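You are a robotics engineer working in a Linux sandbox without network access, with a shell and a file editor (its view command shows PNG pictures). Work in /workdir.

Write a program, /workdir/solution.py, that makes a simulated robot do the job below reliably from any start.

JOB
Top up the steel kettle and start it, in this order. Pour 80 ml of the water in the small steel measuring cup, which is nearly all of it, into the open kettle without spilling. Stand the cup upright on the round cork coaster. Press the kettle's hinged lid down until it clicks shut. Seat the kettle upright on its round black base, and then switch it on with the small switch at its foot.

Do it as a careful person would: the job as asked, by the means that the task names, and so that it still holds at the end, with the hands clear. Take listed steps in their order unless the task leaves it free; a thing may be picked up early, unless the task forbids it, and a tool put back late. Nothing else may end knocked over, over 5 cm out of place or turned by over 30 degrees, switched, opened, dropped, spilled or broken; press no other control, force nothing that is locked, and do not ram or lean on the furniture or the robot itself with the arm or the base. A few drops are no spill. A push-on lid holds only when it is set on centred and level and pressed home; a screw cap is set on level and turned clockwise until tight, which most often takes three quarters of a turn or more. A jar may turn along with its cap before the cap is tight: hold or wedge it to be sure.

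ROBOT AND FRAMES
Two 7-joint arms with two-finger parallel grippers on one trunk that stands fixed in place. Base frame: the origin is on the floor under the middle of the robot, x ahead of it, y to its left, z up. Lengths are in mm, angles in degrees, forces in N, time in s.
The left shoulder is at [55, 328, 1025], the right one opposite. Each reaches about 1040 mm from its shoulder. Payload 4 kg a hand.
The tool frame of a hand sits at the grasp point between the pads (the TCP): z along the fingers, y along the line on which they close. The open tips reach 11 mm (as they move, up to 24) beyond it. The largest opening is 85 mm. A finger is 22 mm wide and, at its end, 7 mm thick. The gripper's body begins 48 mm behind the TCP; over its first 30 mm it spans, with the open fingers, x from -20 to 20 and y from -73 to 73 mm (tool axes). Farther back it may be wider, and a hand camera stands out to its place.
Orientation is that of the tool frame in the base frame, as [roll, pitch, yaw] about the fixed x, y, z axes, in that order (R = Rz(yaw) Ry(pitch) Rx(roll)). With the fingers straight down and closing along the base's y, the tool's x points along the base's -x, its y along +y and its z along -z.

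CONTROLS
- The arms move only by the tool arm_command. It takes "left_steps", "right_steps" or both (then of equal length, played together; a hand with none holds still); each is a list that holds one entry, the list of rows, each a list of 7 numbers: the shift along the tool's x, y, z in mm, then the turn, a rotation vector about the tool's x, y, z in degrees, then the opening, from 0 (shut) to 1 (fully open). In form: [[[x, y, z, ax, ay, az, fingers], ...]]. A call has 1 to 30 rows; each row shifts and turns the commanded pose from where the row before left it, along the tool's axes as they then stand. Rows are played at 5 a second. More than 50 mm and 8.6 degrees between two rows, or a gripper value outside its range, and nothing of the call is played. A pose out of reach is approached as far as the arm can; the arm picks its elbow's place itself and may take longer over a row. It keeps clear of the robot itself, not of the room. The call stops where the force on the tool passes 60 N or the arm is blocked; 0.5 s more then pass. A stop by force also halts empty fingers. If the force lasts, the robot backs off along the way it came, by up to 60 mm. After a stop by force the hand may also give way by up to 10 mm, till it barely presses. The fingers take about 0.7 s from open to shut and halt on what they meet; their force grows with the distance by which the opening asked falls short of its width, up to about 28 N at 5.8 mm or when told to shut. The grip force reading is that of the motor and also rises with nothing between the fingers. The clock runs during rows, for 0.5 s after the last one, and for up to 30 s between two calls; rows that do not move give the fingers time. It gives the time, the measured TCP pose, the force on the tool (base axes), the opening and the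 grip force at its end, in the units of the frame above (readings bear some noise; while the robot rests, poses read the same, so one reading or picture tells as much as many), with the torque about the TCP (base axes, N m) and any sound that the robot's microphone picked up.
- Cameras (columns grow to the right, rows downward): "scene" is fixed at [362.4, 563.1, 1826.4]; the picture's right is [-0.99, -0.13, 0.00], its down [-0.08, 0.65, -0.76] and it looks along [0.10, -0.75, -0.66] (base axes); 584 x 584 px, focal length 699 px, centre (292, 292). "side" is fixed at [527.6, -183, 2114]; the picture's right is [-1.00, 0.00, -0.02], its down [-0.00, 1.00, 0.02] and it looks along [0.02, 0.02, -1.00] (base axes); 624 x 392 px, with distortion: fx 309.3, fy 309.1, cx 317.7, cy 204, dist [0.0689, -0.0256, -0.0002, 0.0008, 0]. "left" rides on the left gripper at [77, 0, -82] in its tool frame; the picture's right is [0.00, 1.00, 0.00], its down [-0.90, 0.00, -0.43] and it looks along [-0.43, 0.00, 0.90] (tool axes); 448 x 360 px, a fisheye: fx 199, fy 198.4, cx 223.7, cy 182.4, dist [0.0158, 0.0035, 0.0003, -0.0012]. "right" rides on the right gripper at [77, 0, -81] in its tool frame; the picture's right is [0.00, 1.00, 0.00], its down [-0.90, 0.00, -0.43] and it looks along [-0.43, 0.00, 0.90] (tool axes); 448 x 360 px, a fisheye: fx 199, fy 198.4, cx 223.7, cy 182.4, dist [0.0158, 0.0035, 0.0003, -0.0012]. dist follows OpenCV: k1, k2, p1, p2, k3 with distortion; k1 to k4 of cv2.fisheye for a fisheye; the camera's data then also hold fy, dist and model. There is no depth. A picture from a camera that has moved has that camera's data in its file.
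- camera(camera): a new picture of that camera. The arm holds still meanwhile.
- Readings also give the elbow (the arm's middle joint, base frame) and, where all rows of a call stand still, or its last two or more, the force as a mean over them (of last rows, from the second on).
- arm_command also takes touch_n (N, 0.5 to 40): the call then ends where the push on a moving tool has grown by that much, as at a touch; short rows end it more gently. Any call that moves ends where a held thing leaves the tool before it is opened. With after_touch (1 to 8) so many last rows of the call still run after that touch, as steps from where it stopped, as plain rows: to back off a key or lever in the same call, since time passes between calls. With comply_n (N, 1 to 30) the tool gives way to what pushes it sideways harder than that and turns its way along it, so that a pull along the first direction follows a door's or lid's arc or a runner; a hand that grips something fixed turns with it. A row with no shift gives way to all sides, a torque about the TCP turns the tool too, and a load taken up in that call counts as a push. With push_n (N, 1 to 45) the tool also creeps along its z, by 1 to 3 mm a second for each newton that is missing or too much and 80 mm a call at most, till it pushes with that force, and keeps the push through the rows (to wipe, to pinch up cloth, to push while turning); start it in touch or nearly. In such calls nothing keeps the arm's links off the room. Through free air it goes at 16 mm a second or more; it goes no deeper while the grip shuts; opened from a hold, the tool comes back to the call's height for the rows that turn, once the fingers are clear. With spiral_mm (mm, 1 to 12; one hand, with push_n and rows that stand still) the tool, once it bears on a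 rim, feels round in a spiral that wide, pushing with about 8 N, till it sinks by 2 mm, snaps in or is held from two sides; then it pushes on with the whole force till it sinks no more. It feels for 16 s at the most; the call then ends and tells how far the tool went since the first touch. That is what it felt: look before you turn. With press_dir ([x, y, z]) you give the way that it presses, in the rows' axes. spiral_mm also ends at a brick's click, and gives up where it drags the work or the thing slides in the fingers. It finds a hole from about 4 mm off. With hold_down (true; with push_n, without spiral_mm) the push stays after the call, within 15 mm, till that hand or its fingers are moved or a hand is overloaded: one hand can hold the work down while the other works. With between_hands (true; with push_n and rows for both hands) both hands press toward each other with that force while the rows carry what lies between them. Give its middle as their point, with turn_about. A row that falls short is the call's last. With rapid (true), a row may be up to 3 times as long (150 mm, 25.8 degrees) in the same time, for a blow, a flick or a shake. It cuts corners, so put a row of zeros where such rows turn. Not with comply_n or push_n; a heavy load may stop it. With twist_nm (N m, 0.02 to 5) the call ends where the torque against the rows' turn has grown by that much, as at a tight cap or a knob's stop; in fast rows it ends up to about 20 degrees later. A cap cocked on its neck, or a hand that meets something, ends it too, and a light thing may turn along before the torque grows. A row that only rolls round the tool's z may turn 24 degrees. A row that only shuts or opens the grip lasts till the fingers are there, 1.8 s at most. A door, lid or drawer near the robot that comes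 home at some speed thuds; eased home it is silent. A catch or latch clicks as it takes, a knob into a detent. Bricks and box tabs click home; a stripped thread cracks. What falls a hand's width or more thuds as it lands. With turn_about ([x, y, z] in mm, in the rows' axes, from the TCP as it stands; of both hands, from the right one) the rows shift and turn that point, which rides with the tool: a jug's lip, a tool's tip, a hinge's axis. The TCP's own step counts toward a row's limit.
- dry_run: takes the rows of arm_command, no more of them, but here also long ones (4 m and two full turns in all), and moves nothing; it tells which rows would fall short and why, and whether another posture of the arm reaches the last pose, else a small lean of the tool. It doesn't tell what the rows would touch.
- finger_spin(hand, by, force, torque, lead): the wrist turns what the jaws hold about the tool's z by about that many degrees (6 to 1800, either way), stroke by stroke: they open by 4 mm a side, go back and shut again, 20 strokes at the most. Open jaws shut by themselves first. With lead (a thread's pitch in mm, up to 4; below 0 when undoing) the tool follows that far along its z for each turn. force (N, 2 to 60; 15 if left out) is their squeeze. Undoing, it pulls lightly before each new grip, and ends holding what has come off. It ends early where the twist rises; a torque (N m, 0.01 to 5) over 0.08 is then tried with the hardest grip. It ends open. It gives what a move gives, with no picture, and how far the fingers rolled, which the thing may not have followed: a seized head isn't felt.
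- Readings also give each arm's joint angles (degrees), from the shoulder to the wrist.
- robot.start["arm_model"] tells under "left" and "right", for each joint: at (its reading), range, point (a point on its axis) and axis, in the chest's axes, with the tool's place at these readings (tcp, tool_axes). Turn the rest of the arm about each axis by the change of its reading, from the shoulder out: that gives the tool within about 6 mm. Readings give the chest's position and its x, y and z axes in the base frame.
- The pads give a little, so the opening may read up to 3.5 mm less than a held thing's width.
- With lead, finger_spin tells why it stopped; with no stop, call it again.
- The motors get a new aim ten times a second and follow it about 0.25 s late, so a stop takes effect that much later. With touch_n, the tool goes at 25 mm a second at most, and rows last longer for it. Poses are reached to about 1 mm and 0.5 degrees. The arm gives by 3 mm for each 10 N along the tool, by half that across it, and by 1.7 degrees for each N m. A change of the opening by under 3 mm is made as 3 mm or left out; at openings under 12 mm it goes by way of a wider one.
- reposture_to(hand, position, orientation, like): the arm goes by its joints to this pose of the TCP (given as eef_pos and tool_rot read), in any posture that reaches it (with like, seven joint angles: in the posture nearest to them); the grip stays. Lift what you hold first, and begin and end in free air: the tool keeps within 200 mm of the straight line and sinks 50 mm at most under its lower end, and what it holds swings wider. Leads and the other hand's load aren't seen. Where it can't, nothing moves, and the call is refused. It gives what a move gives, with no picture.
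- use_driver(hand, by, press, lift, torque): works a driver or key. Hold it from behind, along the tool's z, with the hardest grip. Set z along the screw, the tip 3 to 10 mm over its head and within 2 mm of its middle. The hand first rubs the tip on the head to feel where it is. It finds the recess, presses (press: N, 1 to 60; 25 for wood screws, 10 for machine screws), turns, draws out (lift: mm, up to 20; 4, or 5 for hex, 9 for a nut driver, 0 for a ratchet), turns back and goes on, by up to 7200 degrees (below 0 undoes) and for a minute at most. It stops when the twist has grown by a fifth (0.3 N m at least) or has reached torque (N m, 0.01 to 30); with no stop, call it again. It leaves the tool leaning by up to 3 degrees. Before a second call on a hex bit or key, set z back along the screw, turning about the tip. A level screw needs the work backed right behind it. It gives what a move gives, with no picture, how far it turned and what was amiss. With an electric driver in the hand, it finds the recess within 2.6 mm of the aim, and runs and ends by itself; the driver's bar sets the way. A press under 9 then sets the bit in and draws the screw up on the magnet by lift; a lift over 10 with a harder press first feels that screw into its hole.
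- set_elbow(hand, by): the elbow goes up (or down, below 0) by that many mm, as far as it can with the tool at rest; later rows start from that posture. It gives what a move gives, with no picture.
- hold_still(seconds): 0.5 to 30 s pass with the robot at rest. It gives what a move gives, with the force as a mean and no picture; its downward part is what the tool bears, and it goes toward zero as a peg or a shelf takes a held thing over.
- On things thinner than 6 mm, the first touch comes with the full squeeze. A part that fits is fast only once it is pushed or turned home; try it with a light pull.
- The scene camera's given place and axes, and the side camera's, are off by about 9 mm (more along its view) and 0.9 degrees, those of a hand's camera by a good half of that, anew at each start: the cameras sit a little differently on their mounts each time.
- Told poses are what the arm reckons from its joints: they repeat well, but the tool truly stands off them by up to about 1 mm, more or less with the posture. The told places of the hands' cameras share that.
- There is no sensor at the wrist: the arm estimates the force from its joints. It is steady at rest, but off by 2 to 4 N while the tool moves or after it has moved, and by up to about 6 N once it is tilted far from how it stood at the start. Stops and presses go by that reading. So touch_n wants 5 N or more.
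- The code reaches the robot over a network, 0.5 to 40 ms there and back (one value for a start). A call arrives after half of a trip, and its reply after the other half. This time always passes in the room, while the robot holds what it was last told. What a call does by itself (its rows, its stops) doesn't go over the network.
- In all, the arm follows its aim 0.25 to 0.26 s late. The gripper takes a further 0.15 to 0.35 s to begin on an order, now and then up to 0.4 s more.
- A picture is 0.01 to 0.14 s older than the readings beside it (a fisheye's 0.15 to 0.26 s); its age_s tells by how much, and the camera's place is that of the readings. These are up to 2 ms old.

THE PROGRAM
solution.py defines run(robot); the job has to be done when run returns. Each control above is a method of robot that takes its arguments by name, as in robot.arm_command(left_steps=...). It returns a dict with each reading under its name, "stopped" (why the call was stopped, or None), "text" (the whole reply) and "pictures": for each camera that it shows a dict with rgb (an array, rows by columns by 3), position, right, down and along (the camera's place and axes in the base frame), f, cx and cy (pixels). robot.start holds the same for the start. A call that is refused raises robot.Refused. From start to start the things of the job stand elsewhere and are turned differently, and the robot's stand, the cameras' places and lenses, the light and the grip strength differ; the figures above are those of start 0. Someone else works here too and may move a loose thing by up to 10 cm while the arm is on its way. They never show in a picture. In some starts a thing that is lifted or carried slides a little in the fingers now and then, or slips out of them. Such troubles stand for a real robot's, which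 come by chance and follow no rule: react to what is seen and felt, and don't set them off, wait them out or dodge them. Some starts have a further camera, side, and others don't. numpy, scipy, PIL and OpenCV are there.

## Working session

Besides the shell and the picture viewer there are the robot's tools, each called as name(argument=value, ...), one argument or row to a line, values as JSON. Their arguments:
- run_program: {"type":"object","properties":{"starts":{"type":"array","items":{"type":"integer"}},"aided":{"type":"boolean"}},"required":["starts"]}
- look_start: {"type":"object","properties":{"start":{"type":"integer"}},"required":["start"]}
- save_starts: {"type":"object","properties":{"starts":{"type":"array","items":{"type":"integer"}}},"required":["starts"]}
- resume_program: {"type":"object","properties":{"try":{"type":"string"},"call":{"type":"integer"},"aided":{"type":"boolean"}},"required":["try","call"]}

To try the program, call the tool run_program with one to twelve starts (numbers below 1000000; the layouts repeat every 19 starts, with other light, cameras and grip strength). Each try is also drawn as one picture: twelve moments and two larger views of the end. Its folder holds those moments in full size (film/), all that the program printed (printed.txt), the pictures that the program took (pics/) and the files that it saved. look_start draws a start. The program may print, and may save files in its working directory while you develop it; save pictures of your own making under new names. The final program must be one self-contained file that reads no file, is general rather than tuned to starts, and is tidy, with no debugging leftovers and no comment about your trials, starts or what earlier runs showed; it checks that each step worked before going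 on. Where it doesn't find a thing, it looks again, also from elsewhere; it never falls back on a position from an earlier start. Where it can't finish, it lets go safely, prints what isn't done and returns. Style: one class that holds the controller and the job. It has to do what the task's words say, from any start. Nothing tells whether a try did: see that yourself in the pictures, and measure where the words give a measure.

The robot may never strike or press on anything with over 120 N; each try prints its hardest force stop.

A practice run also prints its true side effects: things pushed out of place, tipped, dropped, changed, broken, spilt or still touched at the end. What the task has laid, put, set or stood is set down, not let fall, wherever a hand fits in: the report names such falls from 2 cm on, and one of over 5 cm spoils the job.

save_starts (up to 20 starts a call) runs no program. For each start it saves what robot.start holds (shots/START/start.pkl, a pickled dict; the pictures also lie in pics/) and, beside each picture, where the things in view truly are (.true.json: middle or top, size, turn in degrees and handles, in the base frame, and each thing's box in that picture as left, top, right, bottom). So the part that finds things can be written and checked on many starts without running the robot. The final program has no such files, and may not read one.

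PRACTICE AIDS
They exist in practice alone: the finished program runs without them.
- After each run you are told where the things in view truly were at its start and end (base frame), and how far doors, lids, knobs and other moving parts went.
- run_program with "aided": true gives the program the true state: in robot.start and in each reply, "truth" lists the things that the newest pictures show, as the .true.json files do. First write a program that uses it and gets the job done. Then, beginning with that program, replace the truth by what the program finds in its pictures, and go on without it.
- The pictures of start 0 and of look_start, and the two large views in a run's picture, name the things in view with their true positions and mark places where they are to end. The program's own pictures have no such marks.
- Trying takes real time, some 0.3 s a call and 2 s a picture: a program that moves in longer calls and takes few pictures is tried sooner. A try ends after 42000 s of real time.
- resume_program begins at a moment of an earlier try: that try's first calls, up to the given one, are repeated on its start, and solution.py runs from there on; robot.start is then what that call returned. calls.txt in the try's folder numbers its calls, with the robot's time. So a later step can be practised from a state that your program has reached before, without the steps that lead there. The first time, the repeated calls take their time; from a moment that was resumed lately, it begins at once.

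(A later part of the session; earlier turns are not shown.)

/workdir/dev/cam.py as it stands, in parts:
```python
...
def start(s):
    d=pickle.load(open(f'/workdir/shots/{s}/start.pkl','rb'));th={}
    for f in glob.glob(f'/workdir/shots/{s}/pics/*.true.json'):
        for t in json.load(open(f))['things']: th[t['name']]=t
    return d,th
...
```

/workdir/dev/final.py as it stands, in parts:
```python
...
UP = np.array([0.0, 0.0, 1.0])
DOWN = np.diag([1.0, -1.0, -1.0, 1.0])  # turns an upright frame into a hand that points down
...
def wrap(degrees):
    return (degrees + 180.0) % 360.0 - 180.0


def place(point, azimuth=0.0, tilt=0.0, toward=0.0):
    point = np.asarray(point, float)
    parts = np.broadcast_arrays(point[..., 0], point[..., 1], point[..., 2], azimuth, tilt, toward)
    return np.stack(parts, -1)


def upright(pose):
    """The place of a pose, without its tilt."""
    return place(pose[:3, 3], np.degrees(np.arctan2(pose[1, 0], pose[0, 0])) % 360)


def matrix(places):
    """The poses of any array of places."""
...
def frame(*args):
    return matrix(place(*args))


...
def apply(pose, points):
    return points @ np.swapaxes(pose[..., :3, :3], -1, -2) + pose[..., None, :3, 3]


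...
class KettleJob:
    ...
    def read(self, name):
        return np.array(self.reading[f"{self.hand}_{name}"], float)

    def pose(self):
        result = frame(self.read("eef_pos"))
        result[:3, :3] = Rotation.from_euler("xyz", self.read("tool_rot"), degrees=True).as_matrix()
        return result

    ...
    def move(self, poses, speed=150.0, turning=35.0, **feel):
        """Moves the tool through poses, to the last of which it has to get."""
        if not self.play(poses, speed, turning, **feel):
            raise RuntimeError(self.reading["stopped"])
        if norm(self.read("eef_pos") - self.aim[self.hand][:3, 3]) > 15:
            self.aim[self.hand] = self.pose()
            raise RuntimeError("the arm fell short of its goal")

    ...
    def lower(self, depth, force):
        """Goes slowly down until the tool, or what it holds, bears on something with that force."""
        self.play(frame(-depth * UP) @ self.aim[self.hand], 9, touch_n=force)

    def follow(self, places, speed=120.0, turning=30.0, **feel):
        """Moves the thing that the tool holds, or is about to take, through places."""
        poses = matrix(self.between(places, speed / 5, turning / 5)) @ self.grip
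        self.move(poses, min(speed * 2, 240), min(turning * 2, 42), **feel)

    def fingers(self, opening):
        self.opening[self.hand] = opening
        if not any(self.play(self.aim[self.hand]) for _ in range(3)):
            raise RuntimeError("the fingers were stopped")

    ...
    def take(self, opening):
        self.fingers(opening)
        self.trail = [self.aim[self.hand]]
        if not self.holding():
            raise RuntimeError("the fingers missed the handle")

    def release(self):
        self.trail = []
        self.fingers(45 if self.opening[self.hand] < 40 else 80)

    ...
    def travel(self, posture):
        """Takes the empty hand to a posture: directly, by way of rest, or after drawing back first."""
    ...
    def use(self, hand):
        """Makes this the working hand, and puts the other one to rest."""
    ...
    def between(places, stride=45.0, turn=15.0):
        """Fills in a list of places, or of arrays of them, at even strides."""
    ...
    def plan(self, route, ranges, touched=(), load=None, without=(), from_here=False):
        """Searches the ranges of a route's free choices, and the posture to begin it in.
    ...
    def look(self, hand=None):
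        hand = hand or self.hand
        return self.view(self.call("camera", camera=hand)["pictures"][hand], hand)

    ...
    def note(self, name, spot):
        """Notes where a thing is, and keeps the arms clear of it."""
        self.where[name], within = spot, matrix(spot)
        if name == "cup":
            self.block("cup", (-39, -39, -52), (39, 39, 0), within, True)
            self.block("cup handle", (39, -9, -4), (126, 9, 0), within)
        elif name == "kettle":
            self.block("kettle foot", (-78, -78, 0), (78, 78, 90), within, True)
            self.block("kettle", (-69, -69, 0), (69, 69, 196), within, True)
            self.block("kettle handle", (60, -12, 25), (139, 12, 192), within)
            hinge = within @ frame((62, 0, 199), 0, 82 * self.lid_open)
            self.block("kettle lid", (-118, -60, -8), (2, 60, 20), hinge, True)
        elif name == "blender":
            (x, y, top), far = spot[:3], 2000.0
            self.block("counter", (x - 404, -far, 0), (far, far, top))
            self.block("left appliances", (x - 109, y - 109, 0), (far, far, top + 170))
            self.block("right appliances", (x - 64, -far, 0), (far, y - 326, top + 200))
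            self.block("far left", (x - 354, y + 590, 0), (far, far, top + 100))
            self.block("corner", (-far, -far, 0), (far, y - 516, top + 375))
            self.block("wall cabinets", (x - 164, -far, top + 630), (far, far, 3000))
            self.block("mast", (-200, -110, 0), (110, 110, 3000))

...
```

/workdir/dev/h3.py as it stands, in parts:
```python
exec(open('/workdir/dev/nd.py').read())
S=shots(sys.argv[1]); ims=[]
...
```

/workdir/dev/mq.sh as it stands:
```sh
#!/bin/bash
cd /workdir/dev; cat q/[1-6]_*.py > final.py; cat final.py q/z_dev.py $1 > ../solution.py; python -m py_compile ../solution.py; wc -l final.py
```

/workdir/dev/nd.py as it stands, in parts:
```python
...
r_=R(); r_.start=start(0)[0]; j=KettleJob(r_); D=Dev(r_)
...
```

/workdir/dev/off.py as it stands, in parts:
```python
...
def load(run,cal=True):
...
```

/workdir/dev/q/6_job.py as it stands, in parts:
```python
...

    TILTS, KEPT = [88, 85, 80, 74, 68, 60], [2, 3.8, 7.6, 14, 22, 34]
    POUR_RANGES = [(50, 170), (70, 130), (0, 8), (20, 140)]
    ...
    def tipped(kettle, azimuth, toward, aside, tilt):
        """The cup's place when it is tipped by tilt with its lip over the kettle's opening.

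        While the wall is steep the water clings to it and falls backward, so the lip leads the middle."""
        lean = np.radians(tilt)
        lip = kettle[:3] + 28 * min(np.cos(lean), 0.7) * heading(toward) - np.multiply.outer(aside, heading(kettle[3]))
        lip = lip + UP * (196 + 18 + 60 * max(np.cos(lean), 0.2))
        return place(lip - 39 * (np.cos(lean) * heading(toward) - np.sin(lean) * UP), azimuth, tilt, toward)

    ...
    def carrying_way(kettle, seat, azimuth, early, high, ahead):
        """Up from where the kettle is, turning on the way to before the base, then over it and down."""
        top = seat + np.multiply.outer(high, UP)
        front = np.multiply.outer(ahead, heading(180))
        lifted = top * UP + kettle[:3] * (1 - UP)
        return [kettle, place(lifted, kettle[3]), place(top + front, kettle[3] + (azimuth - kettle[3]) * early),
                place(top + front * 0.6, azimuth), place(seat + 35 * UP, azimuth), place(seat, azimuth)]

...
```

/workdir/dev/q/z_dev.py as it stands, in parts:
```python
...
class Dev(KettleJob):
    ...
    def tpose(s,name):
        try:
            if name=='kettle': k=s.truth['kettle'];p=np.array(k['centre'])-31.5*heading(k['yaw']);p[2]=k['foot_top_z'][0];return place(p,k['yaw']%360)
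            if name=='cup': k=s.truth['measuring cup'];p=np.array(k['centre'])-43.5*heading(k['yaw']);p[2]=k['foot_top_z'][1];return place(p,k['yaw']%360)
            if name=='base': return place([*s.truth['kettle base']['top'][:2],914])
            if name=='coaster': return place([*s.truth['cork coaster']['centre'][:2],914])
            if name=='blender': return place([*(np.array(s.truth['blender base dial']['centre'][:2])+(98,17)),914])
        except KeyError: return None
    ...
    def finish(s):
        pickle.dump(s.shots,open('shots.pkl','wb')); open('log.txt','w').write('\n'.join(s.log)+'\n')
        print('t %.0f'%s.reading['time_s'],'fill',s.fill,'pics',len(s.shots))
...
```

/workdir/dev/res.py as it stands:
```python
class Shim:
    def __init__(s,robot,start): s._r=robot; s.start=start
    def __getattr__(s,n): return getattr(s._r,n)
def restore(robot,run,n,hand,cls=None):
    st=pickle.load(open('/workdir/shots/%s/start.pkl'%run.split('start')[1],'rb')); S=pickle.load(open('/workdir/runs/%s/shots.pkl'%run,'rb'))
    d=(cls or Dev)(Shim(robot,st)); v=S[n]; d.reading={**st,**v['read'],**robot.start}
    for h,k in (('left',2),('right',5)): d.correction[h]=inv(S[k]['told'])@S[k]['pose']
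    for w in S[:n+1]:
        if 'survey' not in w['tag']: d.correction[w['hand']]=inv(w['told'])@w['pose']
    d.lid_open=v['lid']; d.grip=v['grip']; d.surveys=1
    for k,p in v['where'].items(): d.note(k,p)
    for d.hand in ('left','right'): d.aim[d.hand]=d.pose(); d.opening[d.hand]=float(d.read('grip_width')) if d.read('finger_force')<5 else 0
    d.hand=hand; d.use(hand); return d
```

```bash
cd /workdir; python - <<'E'
def sub(p,a,b):
    s=open(p).read(); assert s.count(a)==1,(p,a,s.count(a)); open(p,'w').write(s.replace(a,b))
J='dev/q/6_job.py'
sub(J,'kettle[:3] + 28 * min','kettle[:3] + 20 * min')
sub(J,'[2, 3.8, 7.6, 14, 22, 34]','[1, 2.3, 5.8, 11, 18.5, 30]')
E
cat > dev/x3.py <<'E'
def run(robot):
    d=restore(robot,'026_start60',39,'right'); d.opening['right']=43; d.trail=[d.pose()]
    kettle=d.where['kettle']; seat=d.where['base'][:3]+16*UP
    way=d.carrying_way(kettle,seat,217,0.0,72,125)
    d.aim['right']=matrix(kettle+place(25*UP))@d.grip
    def show(tag):
        v=d.look(); k=d.truth['kettle']; T=d.pose()@inv(d.grip)
        print(tag,'t %.1f'%d.reading['time_s'],(apply(inv(T),np.array([k['centre']]))[0]-(31.5,0,98)).round(1),'yaw %.0f'%wrap(k['yaw']-upright(T)[3]),'tilt',k['tilt'],'w',d.read('grip_width'),d.read('finger_force'),d.read('wrist_force'))
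    try:
        P=d.between([kettle+place(25*UP)]+way[1:5],45,25)
        for a,b in zip(P,P[1:]): d.follow([a,b],70,20); show(b[:4].round())
        d.lower(45,11); show('down'); d.release(); show('open')
        d.move(d.aim['right']@frame(-55*UP),60); show('back')
    finally: d.finish()
E
dev/mq.sh "res.py x3.py"
```

```text
1024 final.py
```

resume_program(
  try="026_start60",
  call=124,
  aided=true,
)

```text
start 60: the program crashed; ended at 276 s after 21 calls; force stops 0; side effects: kettle is still touched; picture: runs/034_start60/film.png
truly, at the start (base frame, mm): measuring cup middle [410.0, -101.0, 940.0], turned 48.0 degrees; kettle middle [450.0, -321.0, 1012.0], turned -168.0 degrees; cork coaster middle [406.0, 248.0, 916.0], turned -30.0 degrees; kettle lid middle [428.0, -326.0, 1170.0], turned to 81.9 degrees (shut 0.0, open 82.0); kettle base top [741.0, -366.0, 931.0], turned 180.0 degrees; kettle switch middle [406.0, -232.0, 936.0], turned to 0.0 degrees (shut 0.0, open 14.0); knotted salt sachet middle [425.0, 485.0, 955.0], turned 180.0 degrees; broccoli floret middle [632.0, 187.0, 1052.0], turned -104.0 degrees; blender base dial middle [617.0, -182.0, 984.0], turned to 0.0 degrees (shut 0.0, open 140.0); broccoli floret middle [652.0, 208.0, 1008.0], turned -107.0 degrees; broccoli floret middle [633.0, 151.0, 1013.0], turned -31.0 degrees; broccoli floret middle [691.0, 216.0, 1027.0], turned 177.0 degrees; broccoli floret middle [675.0, 164.0, 1038.0], turned 90.0 degrees; broccoli floret middle [662.0, 116.0, 1032.0], turned -129.0 degrees; broccoli floret middle [707.0, 232.0, 981.0], turned 49.0 degrees; broccoli floret middle [650.0, 107.0, 988.0], turned 165.0 degrees
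truly, at the end (base frame, mm): measuring cup middle [384.0, 281.0, 945.0], turned 120.0 degrees; kettle middle [720.0, -403.0, 1043.0], turned -164.0 degrees; cork coaster middle [407.0, 246.0, 917.0], turned -30.0 degrees; kettle lid middle [757.0, -418.0, 1140.0], turned to -0.0 degrees (shut 0.0, open 82.0); kettle base top [741.0, -366.0, 931.0], turned -180.0 degrees; kettle switch middle [664.0, -303.0, 994.0], turned to 0.0 degrees (shut 0.0, open 14.0); kettle base middle [741.0, -366.0, 925.0], turned -150.0 degrees; toaster cancel button middle [641.0, -611.0, 951.0], slid to -0.0 (shut 0.0, open 2.0); toaster lever middle [740.0, -645.0, 1035.0], slid to -0.0 (shut 0.0, open 74.0); toaster middle [757.0, -645.0, 1006.0], turned -92.0 degrees; toaster browning dial middle [636.0, -671.0, 951.0], turned to 100.0 degrees (shut 0.0, open 250.0); blender base dial middle [617.0, -182.0, 984.0], turned to 0.0 degrees (shut 0.0, open 140.0); kettle base cord middle [881.0, -413.0, 952.0]; kettle base plug middle [928.0, -400.0, 1075.0], turned -90.0 degrees; blender base middle [715.0, -165.0, 996.0], turned -80.0 degrees; coffee maker brew button middle [360.0, -700.0, 1186.0], slid to -0.0 (shut 0.0, open 3.0)
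truly, parts that move: kettle lid turns from 0 (shut) to 82 (open) degrees: 81.9 at the start, -0 to 81.9 on the way, -0 at the end; kettle switch turns from 0 (shut) to 14 (open) degrees: 0 at the start, 0 to 0 on the way, 0 at the end; blender base dial turns from 0 (shut) to 140 (open) degrees: 0 at the start, 0 to 0 on the way, 0 at the end; breakfast top drawer slides from 0 (shut) to 400 (open) mm: 0 at the start, 0 to 0 on the way, 0 at the end; toaster lever slides from 0 (shut) to 74 (open) mm: -0 at the start, -0 to -0 on the way, -0 at the end; toaster browning dial turns from 0 (shut) to 250 (open) degrees: 100 at the start, 100 to 100 on the way, 100 at the end; coffee maker lid turns from 0 (shut) to 100 (open) degrees: -0 at the start, -0 to -0 on the way, -0 at the end; toaster cancel button slides from 0 (shut) to 2 (open) mm: -0 at the start, -0 to -0 on the way, -0 at the end
[ 478. -315.  970.  289.] t 255.8 [  5.4   6.8 -18.7] yaw -7 tilt 6 w 52.7 23.0 [ -1.1  -0.3 -11.9]
[ 478. -315. 1002.  289.] t 257.2 [  5.8   6.7 -18.6] yaw -6 tilt 6 w 52.7 22.0 [  0.3  -1.7 -13.1]
[ 512. -328. 1002.  289.] t 258.7 [  5.4   8.8 -18.8] yaw -7 tilt 6 w 52.7 21.9 [ -0.3  -0.8 -13.8]
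[ 547. -341. 1002.  289.] t 260.8 [  5.2   7.3 -19.2] yaw -6 tilt 6 w 52.4 21.4 [  0.4  -0.9 -13.6]
[ 581. -354. 1002.  289.] t 262.1 [  5.5  10.6 -18.5] yaw -8 tilt 5 w 52.4 21.6 [ -1.5   0.8 -13.8]
[ 615. -366. 1002.  289.] t 263.5 [  5.9  11.  -18.6] yaw -8 tilt 5 w 52.4 21.1 [ -0.5  -0.2 -13.5]
[ 632. -366. 1002.  265.] t 266.3 [  6.2  16.9 -19.2] yaw -13 tilt 7 w 50.7 22.7 [ -1.    0.1 -13.1]
[ 648. -366. 1002.  241.] t 269.2 [  6.6  17.7 -19.2] yaw -13 tilt 7 w 50.3 21.1 [  1.    0.5 -12.3]
[ 665. -366. 1002.  217.] t 272.3 [  6.4  18.3 -19.6] yaw -14 tilt 7 w 50.0 21.6 [  0.6   1.4 -14.3]
[ 703. -366.  984.  217.] t 274.2 [ 17.2  40.  -28.9] yaw -33 tilt 17 w 45.9 6.5 [-0.5  1.3 -6.9]
STOP  stopped in row 4 (right hand): the held thing left the tool; the commanded pose is now the measured one
t 276 fill None pics 10
Traceback (most recent call last):
  File "solution.py", line 1139, in run
    for a,b in zip(P,P[1:]): d.follow([a,b],70,20); show(b[:4].round())
                             ~~~~~~~~^^^^^^^^^^^^^
  File "solution.py", line 228, in follow
    self.move(poses, min(speed * 2, 240), min(turning * 2, 42), **feel)
    ~~~~~~~~~^^^^^^^^^^^^^^^^^^^^^^^^^^^^^^^^^^^^^^^^^^^^^^^^^^^^^^^^^^
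  File "solution.py", line 213, in move
    raise RuntimeError(self.reading["stopped"])
RuntimeError: stopped in row 4 (right hand): the held thing left the tool; the commanded pose is now the measured one
```

```bash
cd /workdir; grep " grip " runs/026_start60/log.txt | grep cup | cut -c1-150; for r in 013_start14 014_start14 015_start14 016_start12 017_start12 018_start14 019_start14 020_start14 021_start11 022_start11; do echo "== $r"; grep -n -A4 "def kettle_grip\|def handle_grip" runs/$r/solution.py | grep -v '"""' | cut -c1-200 | head -5; grep -i "tilt" runs/$r/printed.txt | tail -3 | cut -c1-170; done 2>&1 | head -90
```

```text
  93.1 grip take_cup/check_grip cup #11 0.32 seen [ 2.1  0.1 -2.   1.2 -8.1 -0.4] left [-0.3  0.2 -2.1] tilt 8 w 18.0 23.9
 100.7 grip pour/check_grip cup #12 0.28 seen [  2.9   0.5  -5.1  -0.1 -11.6  -0.5] left [-0.2 -0.2 -2.5] tilt 12 w 18.0 23.3
 107.1 grip pour/check_grip cup #15 0.30 seen [ 1.8  1.4 -4.5 -0.4 -4.8 -0.2] left [-0.7 -0.5 -2.3] tilt 20 w 18.0 23.4
 133.2 grip pour/check_grip cup #20 0.28 seen [ 1.   0.1 -1.9 -0.2 -2.1 -0.8] left [-0.5 -0.5 -2.4] tilt 2 w 18.0 23.4
 139.3 grip put_cup/check_grip cup #23 0.32 seen [ 0.4  0.5 -2.5  0.2 -1.3 -0.9] left [-0.8 -0.4 -1.4] tilt 2 w 18.0 23.5
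== 013_start14
477:    def kettle_grip(self, skew, rise):
479-        return frame((self.GR, 0, 179), 0, self.GP, 0) @ frame(0 * UP, 0, rise, 90) @ frame(0 * UP, skew, 90, skew - 90) @ DOWN
480-
481-    GR, GP = 86, 0
    in hand released centre [ 112.5 -244.4   -6.2] dyaw -50.9 tilt 0 foot 914.0 w 55.3 handtilt 0.1
    in hand retreated centre [  78.7 -190.2  -22.7] dyaw -52.9 tilt 0 foot 914.0 w 55.3 handtilt 0.1
    T kettle {'centre': [520.0, -269.0, 1012.0], 'yaw': 168.0, 'tilt': 0, 'foot_top_z': [914.0, 1110.0]}
== 014_start14
484:    def kettle_grip(self, skew, rise):
486-        return (frame((124, 0, self.GZ), skew) @ frame(0 * UP, 0, rise, 90)
487-                @ frame(0 * UP, self.GA, 90, -90) @ frame(-4 * UP) @ DOWN)
488-
    T kettle {'centre': [464.0, -310.0, 1012.0], 'yaw': -118.0, 'tilt': 0, 'foot_top_z': [914.0, 1110.0]}
== 015_start14
484:    def kettle_grip(self, skew, rise):
486-        return (frame((124, 0, self.GZ), skew) @ frame(0 * UP, 0, rise, 90)
487-                @ frame(0 * UP, self.GA, 90, -90) @ frame(-4 * UP) @ DOWN)
488-
    in hand released centre [  6.5 -27.9  -2.5] dyaw 21.0 tilt 0 foot 914.0 w 84.7 handtilt 2.7
    T kettle {'centre': [693.0, -358.0, 1012.0], 'yaw': -142.0, 'tilt': 0, 'foot_top_z': [914.0, 1110.0]}
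    T kettle {'centre': [680.0, -351.0, 1012.0], 'yaw': -151.0, 'tilt': 0, 'foot_top_z': [914.0, 1110.0]}
== 016_start12
497:    def kettle_grip(self, skew, rise):
499-        return (frame((124, 0, self.GZ), skew) @ frame(0 * UP, 0, rise, 90)
500-                @ frame(0 * UP, self.GA, 90, -90) @ frame(-4 * UP) @ DOWN)
501-
    in hand level centre [ -0.1   1.9 -13. ] dyaw -0.3 tilt 2 foot 938.0 w 66.7 handtilt 0.3
    in hand level centre [  0.4   3.7 -12.3] dyaw -0.7 tilt 2 foot 937.0 w 66.7 handtilt 0.3
    in hand still centre [  0.4   2.8 -13.1] dyaw -0.8 tilt 2 foot 937.0 w 66.7 handtilt 0.3
== 017_start12
497:    def kettle_grip(self, skew, rise):
499-        return (frame((124, 0, self.GZ), skew) @ frame(0 * UP, 0, rise, 90)
500-                @ frame(0 * UP, self.GA, 90, -90) @ frame(-4 * UP) @ DOWN)
501-
    in hand x centre [  4.9 -31.7   3.6] dyaw 19.4 tilt 9 foot 902.0 w 63.2 handtilt 4.9
== 018_start14
490:    def kettle_grip(self, skew, rise):
492-        return (frame((125, 0, self.GZ), skew) @ frame(0 * UP, 0, rise, 90)
493-                @ frame(0 * UP, self.GA, 90, -90) @ frame(-self.GD * UP) @ DOWN)
494-
    in hand kettle open centre [ 0.1 -1.  -0. ] dyaw -0.1 tilt 0 foot 914.0 w 85.0 ff 0.0 handtilt 0.3
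    in hand kettle grip centre [ 0.4 -0.5  3.6] dyaw 0.6 tilt 2 foot 912.0 w 61.2 ff 16.7 handtilt 1.8
    in hand kettle lifted centre [ 11.4  13.6 -56.8] dyaw 32.2 tilt 0 foot 914.0 w 64.8 ff 0.0 handtilt 0.1
== 019_start14
490:    def kettle_grip(self, skew, rise):
492-        return (frame((125, 0, self.GZ), skew) @ frame(0 * UP, 0, rise, 90)
493-                @ frame(0 * UP, self.GA, 90, -90) @ frame(-self.GD * UP) @ DOWN)
494-
    in hand lifted centre [0.5 0.4 2.5] dyaw 0.7 tilt 1 foot 957.0 w 52.5 ff 14.9 handtilt 0.6
    in hand moved centre [ 0.9 -0.3  1.6] dyaw 1.0 tilt 2 foot 957.0 w 52.5 ff 15.2 handtilt 0.3
    in hand down centre [ 0.7 -0.8  0.7] dyaw 2.0 tilt 0 foot 914.0 w 85.0 ff 0.0 handtilt 0.7
== 020_start14
489:    def kettle_grip(self, skew, rise):
491-        return (frame((125, 0, self.GZ), skew) @ frame(0 * UP, 0, rise, 90)
492-                @ frame(0 * UP, self.GA, 90, -90) @ frame(-self.GD * UP) @ DOWN)
493-
    in hand released centre [ 0.3 -1.   4.9] dyaw 1.4 tilt 0 foot 930.0 w 80.5 ff 0.1 handtilt 0.4
    T kettle {'centre': [763.0, -384.0, 1028.0], 'yaw': -141.0, 'tilt': 0, 'foot_top_z': [930.0, 1126.0]}
    T kettle {'centre': [763.0, -384.0, 1028.0], 'yaw': -141.0, 'tilt': 0, 'foot_top_z': [930.0, 1126.0]}
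== 021_start11
489:    def kettle_grip(self, skew, rise):
491-        return (frame((125, 0, self.GZ), skew) @ frame(0 * UP, 0, rise, 90)
492-                @ frame(0 * UP, self.GA, 90, -90) @ frame(-self.GD * UP) @ DOWN)
493-
off 9 0 1 hover [5.1 1.2] z 1053.0 [-3.6 -0.3 -1.5] rest [ 2.4  3.1 97. ] tilt 0 base moved [0. 0.]
off 12 180 1 hover [-12.2  -0.6] z 1050.9 [-1.8 -0.6 -6. ] rest [-4.2 -2.9 97. ] tilt 0 base moved [-2.  0.]
off 7 270 0 hover [-0.2 -8.6] z 1055.0 [-2.7 -1.2 -6.6] rest [-1.5 -4.2 97. ] tilt 0 base moved [ 0. -1.]
== 022_start11
489:    def kettle_grip(self, skew, rise):
491-        return (frame((125, 0, self.GZ), skew) @ frame(0 * UP, 0, rise, 90)
492-                @ frame(0 * UP, self.GA, 90, -90) @ frame(-self.GD * UP) @ DOWN)
493-
    in hand lifted centre [-0.1 -2.1  1.6] dyaw 1.0 tilt 1 foot 953.0 w 48.2 ff 18.3 handtilt 1.3
    in hand lifted centre [-0.9 -0.6  6. ] dyaw 0.9 tilt 1 foot 958.0 w 47.5 ff 20.3 handtilt 1.2
    in hand lifted centre [-0.6 -2.1  5.5] dyaw 1.2 tilt 0 foot 959.0 w 47.5 ff 19.6 handtilt 1.2
```

```bash
cd /workdir; for r in 014_start12 015_start12 016_start12 017_start12 018_start11 018_start14 019_start14; do echo "== $r"; grep -n "GZ\b.*=\|GA *=\|\.GZ,.*=" runs/$r/solution.py | cut -c1-160 | tail -3;  grep -i "in hand\|^try\|^grip\|^G" runs/$r/printed.txt | grep -iv "cup" | tail -9 | sed 's/    in hand//; s/centre//' | cut -c1-120; done 2>&1 | head -100
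```

```text
== 014_start12
489:    GZ, GA, GW = 112, 40, 64
== 015_start12
489:    GZ, GA, GW = 112, 40, 64
 kettle open  [ 0.5  0.7 -0.1] dyaw -0.1 tilt 0 foot 914.0 w 85.3 handtilt 0.4
 kettle grip  [-2.6 -1.   3.8] dyaw 1.1 tilt 0 foot 914.0 w 62.1 handtilt 1.9
 kettle lifted  [ 0.1  1.7 -4.1] dyaw -0.1 tilt 1 foot 950.0 w 65.6 handtilt 0.2
 kettle front  [ 0.7 -3.3 -3.6] dyaw 2.7 tilt 0 foot 914.0 w 65.6 handtilt 3.5
 over base  [  6.6 -34.5  -0.3] dyaw 20.5 tilt 9 foot 902.0 w 66.7 handtilt 4.2
 on base  [  4.5 -34.2  -0.2] dyaw 20.4 tilt 6 foot 906.0 w 65.1 handtilt 2.7
 released  [  6.4 -30.7  -2.8] dyaw 22.8 tilt 0 foot 914.0 w 85.3 handtilt 2.6
== 016_start12
502:    GZ, GA, GW = 112, 40, 64
 64  [-1.1  1.  -4.7] dyaw 1.0 tilt 0 foot 913.0 w 64.8 handtilt 1.9
 lift  [ -1.2   1.2 -10.2] dyaw -0.1 tilt 0 foot 914.0 w 64.0 handtilt 2.4
 lift  [  0.7   3.1 -12.6] dyaw -1.2 tilt 1 foot 924.0 w 67.5 handtilt 0.6
 lift  [ -0.3   1.9 -12.6] dyaw -0.2 tilt 2 foot 936.0 w 67.2 handtilt 0.3
 lift  [  0.7   1.5 -12.5] dyaw -0.2 tilt 2 foot 946.0 w 67.2 handtilt 0.3
 level  [ -0.3   2.6 -12.9] dyaw -0.7 tilt 2 foot 937.0 w 66.7 handtilt 0.5
 level  [ -0.1   1.9 -13. ] dyaw -0.3 tilt 2 foot 938.0 w 66.7 handtilt 0.3
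 level  [  0.4   3.7 -12.3] dyaw -0.7 tilt 2 foot 937.0 w 66.7 handtilt 0.3
 still  [  0.4   2.8 -13.1] dyaw -0.8 tilt 2 foot 937.0 w 66.7 handtilt 0.3
== 017_start12
502:    GZ, GA, GW = 112, 40, 64
 x  [  4.9 -31.7   3.6] dyaw 19.4 tilt 9 foot 902.0 w 63.2 handtilt 4.9
== 018_start11
488:    GZ, GA, GW, GD = 106, 40, 64, 10
 kettle open  [-0.7  1.6 -0.1] dyaw 1.1 tilt 0 foot 914.0 w 85.3 ff 0.0 handtilt 0.2
 kettle grip  [-1.3  1.7 -0. ] dyaw 2.1 tilt 0 foot 914.0 w 69.8 ff 1.9 handtilt 0.2
 kettle lifted  [ 18.9  54.1 -41.2] dyaw -37.4 tilt 12 foot 907.0 w 64.8 ff 2.9 handtilt 0.6
== 018_start14
488:    GZ, GA, GW, GD = 106, 40, 64, 10
 kettle open  [ 0.1 -1.  -0. ] dyaw -0.1 tilt 0 foot 914.0 w 85.0 ff 0.0 handtilt 0.3
 kettle grip  [ 0.4 -0.5  3.6] dyaw 0.6 tilt 2 foot 912.0 w 61.2 ff 16.7 handtilt 1.8
 kettle lifted  [ 11.4  13.6 -56.8] dyaw 32.2 tilt 0 foot 914.0 w 64.8 ff 0.0 handtilt 0.1
== 019_start14
488:    GZ, GA, GW, GD = 106, 40, 64, 10
648:            d.GA,d.GZ,d.GD=GA,GZ,GD; grip=d.kettle_grip(0,rise); K=d.t_kettle()
 down  [ 2.6 -0.7  0.8] dyaw 1.0 tilt 0 foot 914.0 w 85.0 ff 0.0 handtilt 0.5
 grip  [ 1.  -0.   3.6] dyaw 0.9 tilt 1 foot 912.0 w 44.4 ff 16.7 handtilt 1.1
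 lifted  [1.2 0.2 1.7] dyaw 0.7 tilt 1 foot 958.0 w 44.8 ff 17.5 handtilt 0.6
 moved  [ 1.7 -1.1  1. ] dyaw 0.9 tilt 1 foot 957.0 w 45.1 ff 18.5 handtilt 0.2
 down  [-0.3  0.6  0.9] dyaw 0.8 tilt 0 foot 914.0 w 84.7 ff 0.0 handtilt 0.6
 grip  [0.9 0.  3.3] dyaw 0.7 tilt 1 foot 913.0 w 52.5 ff 15.1 handtilt 1.2
 lifted  [0.5 0.4 2.5] dyaw 0.7 tilt 1 foot 957.0 w 52.5 ff 14.9 handtilt 0.6
 moved  [ 0.9 -0.3  1.6] dyaw 1.0 tilt 2 foot 957.0 w 52.5 ff 15.2 handtilt 0.3
 down  [ 0.7 -0.8  0.7] dyaw 2.0 tilt 0 foot 914.0 w 85.0 ff 0.0 handtilt 0.7
```

```bash
cd /workdir; for r in runs/02[456]_start*; do echo $r $(grep " grip " $r/log.txt | grep " cup " | sed 's/.*tilt //' | awk '{printf "%s/%s ",$1,$4}'); done; grep -h "in hand" runs/023_start*/printed.txt runs/00[5-9]*/printed.txt runs/01[0-2]*/printed.txt | grep -i cup | awk '{print}' | cut -c1-130 | grep -v "tilt [0-3] " | head; sed -n 640,665p runs/019_start14/solution.py | cut -c1-170
```

```text
runs/024_start2 0/44.7 0/44.7 20/44.6 0/44.8 0/44.8
runs/025_start38 0/40.3 0/40.7 20/40.4 1/40.7 2/40.5
runs/025_start39
runs/025_start41 0/36.4 1/36.7 21/36.7 7/36.8 2/37.1
runs/026_start57 0/39.2 0/39.1 20/39.4 0/38.9 3/39.8
runs/026_start58 0/39.6 0/39.8 20/40.1 1/38.9 1/39.7
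runs/026_start60 8/23.9 12/23.3 20/23.4 2/23.4 2/23.5
runs/026_start61 0/27.1 0/27.5 20/27.5 0/27.2 0/27.8
runs/026_start62 0/24.6 0/24.5 20/24.5 1/24.4 1/24.5
runs/026_start63 0/38.5 0/38.4 20/38.3 1/38.8 0/39.1
    d=Dev(robot); d.verbose=False
    try:
        for d.hand in ('left','right'): d.unfold()
        d.use('right'); d.snap('survey')
        d.furnish(d.t_base()); K=d.t_kettle(); C=d.t_cup(); d.enter_kettle(K,1); d.enter_cup(C)
        d.shut_lid(K); d.turn_kettle(K); K=d.t_kettle(); d.enter_kettle(K,0); d.fingers(85)
        first=True
        for GA,GZ,GD,rise,under in ((40,112,2,0,2),(48,112,0,0,2.5),(48,112,0,10,2.5),(48,125,0,10,4),(55,118,0,10,4),(55,118,0,20,4),(48,112,0,20,3)):
            d.GA,d.GZ,d.GD=GA,GZ,GD; grip=d.kettle_grip(0,rise); K=d.t_kettle()
            back=place(-55*(matrix(K)@grip)[:3,2])
            if first:
                _,q=d.plan(lambda u:([K+back+place(130*UP),K+back,K,K+place(80*UP)],grip,0*u),[(0,1)],("counter",),None,("kettle","cup")); d.travel(q); first=False
            d.follow([K+back],grip); d.follow([K+back,K],grip,60)
            weq=(25.1+22*np.cos(np.radians(GA)))/np.sin(np.radians(GA))
            print('== GA',GA,'GZ',GZ,'rise',rise,'weq %.1f'%weq)
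            d.fingers(weq-under); d.snap('grip'); d.inhand(grip)
            up=K+place(45*UP)
            any(d.follow([up],grip,20) for _ in range(3)); d.snap('lifted'); d.inhand(grip)
            if d.truth['kettle']['foot_top_z'][0]>925:
                d.follow([up,up+place(np.array([40,0,30.]),-12),up],grip,80,20); d.call('hold_still',seconds=5); d.snap('moved'); d.inhand(grip)
            dz=d.truth['kettle']['centre'][2]-1012
            d.shift(-(dz+1)*UP,15); d.fingers(85); d.snap('down'); d.inhand(grip)
            d.move(d.pose()@frame(-55*UP),60); d.snap('back')
    finally: d.dump()
```

```bash
cd /workdir; sed -n 1,25p dev/cam.py | cut -c1-200; ls shots | tr '\n' ' '; python - <<'E'
import sys; sys.path.insert(0,'dev')
from cam import start
s=start(0); print(len(s),[type(x) for x in s]); print(s[0]['arm_model']['right']['range'])
E
```

```text
import numpy as np, cv2, pickle, json, glob
def project(pic,P):
    P=np.asarray(P,float)-np.asarray(pic['position'])
    x=P@np.asarray(pic['right']);y=P@np.asarray(pic['down']);z=P@np.asarray(pic['along'])
    fx=pic['f'];fy=pic.get('fy',fx);k=pic.get('dist')
    if pic.get('model')=='fisheye':
        r=np.hypot(x,y)+1e-9;t=np.arctan2(r,z);t2=t*t
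        s=t*(1+t2*(k[0]+t2*(k[1]+t2*(k[2]+t2*k[3]))))/r
        a,b=x*s,y*s
    else:
        a,b=x/z,y/z
        if k is not None:
            r2=a*a+b*b;g=1+r2*(k[0]+r2*(k[1]+r2*k[4]))
            a,b=a*g+2*k[2]*a*b+k[3]*(r2+2*a*a),b*g+k[2]*(r2+2*b*b)+2*k[3]*a*b
    return np.stack([pic['cx']+fx*a,pic['cy']+fy*b],-1)
def ray(pic,uv):
    uv=np.asarray(uv,float).reshape(-1,1,2)
    K=np.array([[pic['f'],0,pic['cx']],[0,pic.get('fy',pic['f']),pic['cy']],[0,0,1]])
    if pic.get('model')=='fisheye': n=cv2.fisheye.undistortPoints(uv,K,np.asarray(pic['dist'],float))
    else: n=cv2.undistortPoints(uv,K,np.asarray(pic.get('dist',np.zeros(5)),float))
    n=n.reshape(-1,2)
    d=n[:,:1]*pic['right']+n[:,1:]*pic['down']+pic['along']
    return d/np.linalg.norm(d,axis=1,keepdims=True)
def onplane(pic,uv,z,ax=2):
    d=ray(pic,uv);p=np.asarray(pic['position']);return p+d*((z-p[ax])/d[:,ax])[:,None]
0 1 10 11 12 13 14 15 16 17 18 2 3 4 5 57 6 60 7 8 9 2 [<class 'dict'>, <class 'dict'>]
[[-175.0, 175.0], [-126.0, 126.0], [-175.0, 175.0], [2.0, 145.0], [-175.0, 175.0], [-117.0, 117.0], [-175.0, 175.0]]
```

```bash
cd /workdir; cat >> dev/nd.py <<'E'
def layouts():
    import json; L=[]
    for n in range(19):
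        T={}
        for f in glob.glob('shots/%d/pics/*.true.json'%n):
            d=json.load(open(f)); d=d if isinstance(d,list) else d.get('things',d)
            for t in d: T[t['name']]=t
        D.truth=T; w={k:D.tpose(k) for k in ('kettle','cup','coaster','base','blender')}
        if w['base'] is None: w['base']=w['blender']-place((-26,201,0))
        if w['blender'] is None: w['blender']=w['base']+place((-26,201,0))
        L.append(w)
    return L
def offline(w,hand,lid=False,opening=80):
    d=Dev(r_); d.lid_open=lid; d.hand=hand; d.use(hand); d.opening[hand]=opening
    for k,p in w.items():
        if p is not None: d.note(k,p)
    return d
E
cat > dev/k1.py <<'E'
exec(open('/workdir/dev/nd.py').read())
L=layouts()
def kg(skew,rise,z=125,ga=40): return frame((124,0,z),skew)@frame(0*UP,0,rise,90)@frame(0*UP,ga,90,-90)@DOWN
for n,w in enumerate(L):
    if n%2!=int(sys.argv[1]): continue
    w=dict(w); w['kettle']=place(w['kettle'][:3],292); w['cup']=place(w['coaster'][:3]+57*UP,110); out=[]
    for rr in ((-2,0),(5,20)):
        d=offline(w,'right'); kettle=w['kettle']; seat=w['base'][:3]+16*UP
        def route(skew,rise,azimuth,*carry):
            grip=kg(skew,rise); before=kettle+place(-55*(matrix(kettle)@grip)[...,:3,2])
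            cost=(skew/30)**2+(rise/40)**2+((azimuth-222)/20)**2+(carry[1]/400)**2
            return [before+place(130*UP),before]+d.carrying_way(kettle,seat,azimuth,*carry),grip,cost
        import io,contextlib
        with contextlib.redirect_stdout(io.StringIO()):
            try: ch,q=d.plan(route,[(0,8),rr,(208,232),(0,1),(45,180),(80,200)],("counter",),d.KETTLE_POINTS,"kettle")
            except RuntimeError: pass
        r,(P,*o)=d.laststrain; P=P[r.argmin()]; lo,hi=np.transpose(r_.start['arm_model']['right']['range'])
        out.append(d.log[-1][13:].replace("'",'').replace(' appliances','')+' j6 %.0f'%abs(P[:,5]).max())
    print(n,w['kettle'][:2].round(),w['base'][:2],*out,sep=' | ')
E
python dev/k1.py 0 > /tmp/a0 & python dev/k1.py 1 > /tmp/a1; wait; cat /tmp/a0 /tmp/a1 | sort -n | sed 's/\. / /g; s/\.\]/]/g; s/  */ /g'
```

```text
0 | [ 536 -376] | [ 841 -416] | 0.47 [ 1 -0 216 0 45 154] {left: 14, right: 25} j6 87 | 0.43 [ 2 6 217 0 45 132] {left: 14} j6 77
1 | [ 570 -350] | [ 841 -366] | 0.55 [ 0 -0 217 0 67 120] {left: 14} j6 88 | 0.49 [ 0 9 217 0 45 161] {left: 14} j6 78
2 | [ 542 -255] | [ 791 -366] | 0.54 [ 7 -0 215 1 162 154] {left: 14} j6 94 | 0.45 [ 3 13 218 0 46 176] {left: 14} j6 70
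3 | [ 481 -315] | [ 741 -366] | 0.57 [ 5 -0 216 1 166 84] {left: 14} j6 97 | 0.56 [ 3 16 220 0 56 131] {left: 13} j6 87
4 | [ 542 -309] | [ 791 -366] | 0.48 [ 2 -1 215 0 114 162] {left: 14} j6 85 | 0.47 [ 1 12 217 0 45 163] {left: 14} j6 79
5 | [ 470 -350] | [ 741 -366] | 0.67 [ 0 -0 217 0 142 111] {left: 14} j6 97 | 0.54 [ 0 13 219 1 63 80] {left: 13} j6 81
6 | [ 481 -368] | [ 791 -366] | 0.90 [ 0 -0 217 1 91 98] {left: 14, right: 24, corner: 11} j6 90 | 0.69 [ 0 15 218 1 75 134] {left: 13, corner: 16} j6 84
7 | [ 478 -296] | [ 778 -385] | 1.10 [ 7 -0 211 1 152 151] {left: 13, right: 6} j6 90 | 0.58 [ 4 17 213 0 50 192] {left: 20, right: 16} j6 78
8 | [ 520 -400] | [ 791 -416] | 0.59 [ 0 -1 216 0 78 127] {left: 14} j6 87 | 0.52 [ 0 11 219 1 57 128] {left: 13} j6 79
9 | [ 502 -281] | [ 791 -366] | 0.53 [ 6 0 215 0 91 149] {left: 14} j6 96 | 0.51 [ 5 12 218 1 56 146] {left: 14} j6 82
10 | [ 470 -350] | [ 741 -366] | 0.67 [ 0 -0 217 0 142 111] {left: 14} j6 97 | 0.54 [ 0 13 219 1 63 80] {left: 13} j6 81
11 | [ 534 -385] | [ 841 -366] | 2.97 None {left: 14, corner: -6} j6 88 | 1.28 [ 0 20 220 1 118 99] {left: 14, corner: 2} j6 74
12 | [ 494 -323] | [ 791 -366] | 0.59 [ 1 -1 217 0 97 136] {left: 14} j6 93 | 0.47 [ 1 5 218 0 45 144] {left: 14} j6 78
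13 | [ 544 -370] | [ 878 -384] | 2.01 [ 0 -1 214 1 77 151] {left: 7, right: 1, corner: 9} j6 83 | 0.92 [ 1 20 216 1 121 116] {left: 17, right: 11, corner: 17} j6 71
14 | [ 479 -282] | [ 791 -366] | 0.60 [ 7 -0 216 1 121 149] {left: 14} j6 91 | 0.43 [ 5 16 220 1 45 160] {left: 14} j6 76
15 | [ 470 -350] | [ 741 -366] | 0.67 [ 0 -0 217 0 142 111] {left: 14} j6 97 | 0.54 [ 0 13 219 1 63 80] {left: 13} j6 81
16 | [ 470 -350] | [ 741 -366] | 0.67 [ 0 -0 217 0 142 111] {left: 14} j6 97 | 0.54 [ 0 13 219 1 63 80] {left: 13} j6 81
17 | [ 470 -350] | [ 741 -366] | 0.67 [ 0 -0 217 0 142 111] {left: 14} j6 97 | 0.54 [ 0 13 219 1 63 80] {left: 13} j6 81
18 | [ 529 -385] | [ 841 -366] | 3.00 None {left: 14, right: 24, corner: -6} j6 91 | 1.22 [ 0 20 220 0 119 99] {left: 15, corner: 2} j6 91
```

```bash
cd /workdir; awk '$2>221 && $2<247' runs/026_start60/calls.txt | paste - - - - - | cut -c1-160; cat > dev/x3.py <<'E'
def kg(rise,x,z,ga,deep=0): return frame((x,0,z))@frame(0*UP,0,rise,90)@frame(0*UP,ga,90,-90)@frame(-deep*UP)@DOWN
def run(robot):
    d=restore(robot,'026_start60',36,'right'); seat=d.where['base'][:3]+16*UP
    def show(tag):
        v=d.look(); k=d.truth['kettle']; T=d.pose()@inv(d.grip)
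        print(tag,'t %.1f'%d.reading['time_s'],(apply(inv(T),np.array([k['centre']]))[0]-(31.5,0,98)).round(1),'yaw %.0f'%wrap(k['yaw']-upright(T)[3]),'tilt',k['tilt'],'w',d.read('grip_width'),d.read('finger_force'),d.read('wrist_force')[2])
    try:
        d.look(); kettle=d.tpose('kettle'); d.fingers(80)
        entry,hook=kg(0,124,112,56),kg(0,123.5,122,42)
        def route(azimuth,*carry):
            before=kettle+place(-55*(matrix(kettle)@hook)[...,:3,2])
            return [before+place(130*UP),before]+d.carrying_way(kettle,seat,azimuth,*carry),hook,((azimuth-222)/20)**2+(carry[1]/100)**2
        ch,q=d.plan(route,[(208,232),(0,1),(35,180),(80,200)],("counter",),d.KETTLE_POINTS,"kettle"); print(ch)
        (above,before,*way),_,_=route(*ch); d.grip=entry
        d.travel(q); d.follow([above,before],touch_n=15); d.follow([before,kettle],60,touch_n=15); show('in')
        d.grip=hook; d.move(matrix(kettle)@hook,30,15); show('rolled')
        d.take(60); show('shut')
        d.follow([kettle,kettle+place(25*UP)],15); show('lift')
        P=d.between([kettle+place(25*UP)]+way[1:5],90,40)
        for a,b in zip(P,P[1:]): d.follow([a,b],70,20); show(b[:4].round())
        d.lower(45,11); show('down'); d.release(); show('open')
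        d.move(d.aim['right']@inv(hook)@entry,30,15); d.grip=entry; show('unrolled')
        d.move(d.aim['right']@frame(-55*UP),60); show('back'); print(d.tpose('kettle')[:3]-seat)
    finally: d.finish()
E
dev/mq.sh "res.py x3.py"
```

```text
108 222.0 s reposture_to	109 222.0 s camera	110 222.4 s camera	111 225.0 s reposture_to	112 227.2 s reposture_to
113 227.2 s camera	114 228.8 s arm_command	115 233.4 s reposture_to	116 236.7 s reposture_to	117 240.1 s reposture_to
118 246.1 s arm_command	119 246.1 s camera			
1024 final.py
```

resume_program(
  try="026_start60",
  call=113,
  aided=true,
)

```text
start 60: the program crashed; ended at 255 s after 12 calls; force stops 0; side effects: kettle is still touched; picture: runs/035_start60/film.png
truly, at the start (base frame, mm): measuring cup middle [410.0, -101.0, 940.0], turned 48.0 degrees; kettle middle [450.0, -321.0, 1012.0], turned -168.0 degrees; cork coaster middle [406.0, 248.0, 916.0], turned -30.0 degrees; kettle lid middle [428.0, -326.0, 1170.0], turned to 81.9 degrees (shut 0.0, open 82.0); kettle base top [741.0, -366.0, 931.0], turned 180.0 degrees; kettle switch middle [406.0, -232.0, 936.0], turned to 0.0 degrees (shut 0.0, open 14.0); knotted salt sachet middle [425.0, 485.0, 955.0], turned 180.0 degrees; broccoli floret middle [632.0, 187.0, 1052.0], turned -104.0 degrees; blender base dial middle [617.0, -182.0, 984.0], turned to 0.0 degrees (shut 0.0, open 140.0); broccoli floret middle [652.0, 208.0, 1008.0], turned -107.0 degrees; broccoli floret middle [633.0, 151.0, 1013.0], turned -31.0 degrees; broccoli floret middle [691.0, 216.0, 1027.0], turned 177.0 degrees; broccoli floret middle [675.0, 164.0, 1038.0], turned 90.0 degrees; broccoli floret middle [662.0, 116.0, 1032.0], turned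 -129.0 degrees; broccoli floret middle [707.0, 232.0, 981.0], turned 49.0 degrees; broccoli floret middle [650.0, 107.0, 988.0], turned 165.0 degrees
truly, at the end (base frame, mm): measuring cup middle [384.0, 281.0, 945.0], turned 120.0 degrees; kettle middle [491.0, -347.0, 1012.0], turned -71.0 degrees; cork coaster middle [407.0, 246.0, 917.0], turned -30.0 degrees; kettle lid middle [482.0, -321.0, 1113.0], turned to -0.0 degrees (shut 0.0, open 82.0); kettle base top [741.0, -366.0, 931.0], turned 180.0 degrees; kettle switch middle [407.0, -400.0, 936.0], turned to 0.0 degrees (shut 0.0, open 14.0); toaster cancel button middle [641.0, -611.0, 951.0], slid to -0.0 (shut 0.0, open 2.0); kettle base middle [741.0, -366.0, 925.0], turned -150.0 degrees; blender base dial middle [617.0, -182.0, 984.0], turned to 0.0 degrees (shut 0.0, open 140.0); toaster browning dial middle [636.0, -671.0, 951.0], turned to 100.0 degrees (shut 0.0, open 250.0); toaster lever middle [740.0, -645.0, 1035.0], slid to -0.0 (shut 0.0, open 74.0); toaster middle [757.0, -645.0, 1006.0], turned -92.0 degrees; blender base middle [715.0, -165.0, 996.0], turned -80.0 degrees; coffee maker brew button middle [360.0, -700.0, 1186.0], slid to -0.0 (shut 0.0, open 3.0); coffee carafe middle [411.0, -763.0, 1042.0], turned 138.0 degrees; kettle base cord middle [881.0, -413.0, 952.0]
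truly, parts that move: kettle lid turns from 0 (shut) to 82 (open) degrees: 81.9 at the start, -0 to 81.9 on the way, -0 at the end; kettle switch turns from 0 (shut) to 14 (open) degrees: 0 at the start, 0 to 0 on the way, 0 at the end; blender base dial turns from 0 (shut) to 140 (open) degrees: 0 at the start, 0 to 0 on the way, 0 at the end; breakfast top drawer slides from 0 (shut) to 400 (open) mm: 0 at the start, 0 to 0 on the way, 0 at the end; toaster lever slides from 0 (shut) to 74 (open) mm: -0 at the start, -0 to -0 on the way, -0 at the end; toaster browning dial turns from 0 (shut) to 250 (open) degrees: 100 at the start, 100 to 100 on the way, 100 at the end; coffee maker lid turns from 0 (shut) to 100 (open) degrees: -0 at the start, -0 to -0 on the way, -0 at the end; toaster cancel button slides from 0 (shut) to 2 (open) mm: -0 at the start, -0 to -0 on the way, -0 at the end
[216.42359456   0.32624807  35.1673963  129.19485338]
in t 251.7 [-0.3 -0.3  0.8] yaw -0 tilt 0 w 80.2 0.1 1.7
rolled t 253.2 [-0.8 -0.2  0.6] yaw 0 tilt 0 w 80.2 0.1 -0.2
t 255 fill None pics 3
Traceback (most recent call last):
  File "solution.py", line 1145, in run
    d.take(60); show('shut')
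    ~~~~~~^^^^
  File "solution.py", line 242, in take
    raise RuntimeError("the fingers missed the handle")
RuntimeError: the fingers missed the handle
```

```bash
cd /workdir; sed -i "s/d.take(60); show/d.fingers(58); show/" dev/x3.py; dev/mq.sh "res.py x3.py"
```

```text
1024 final.py
```

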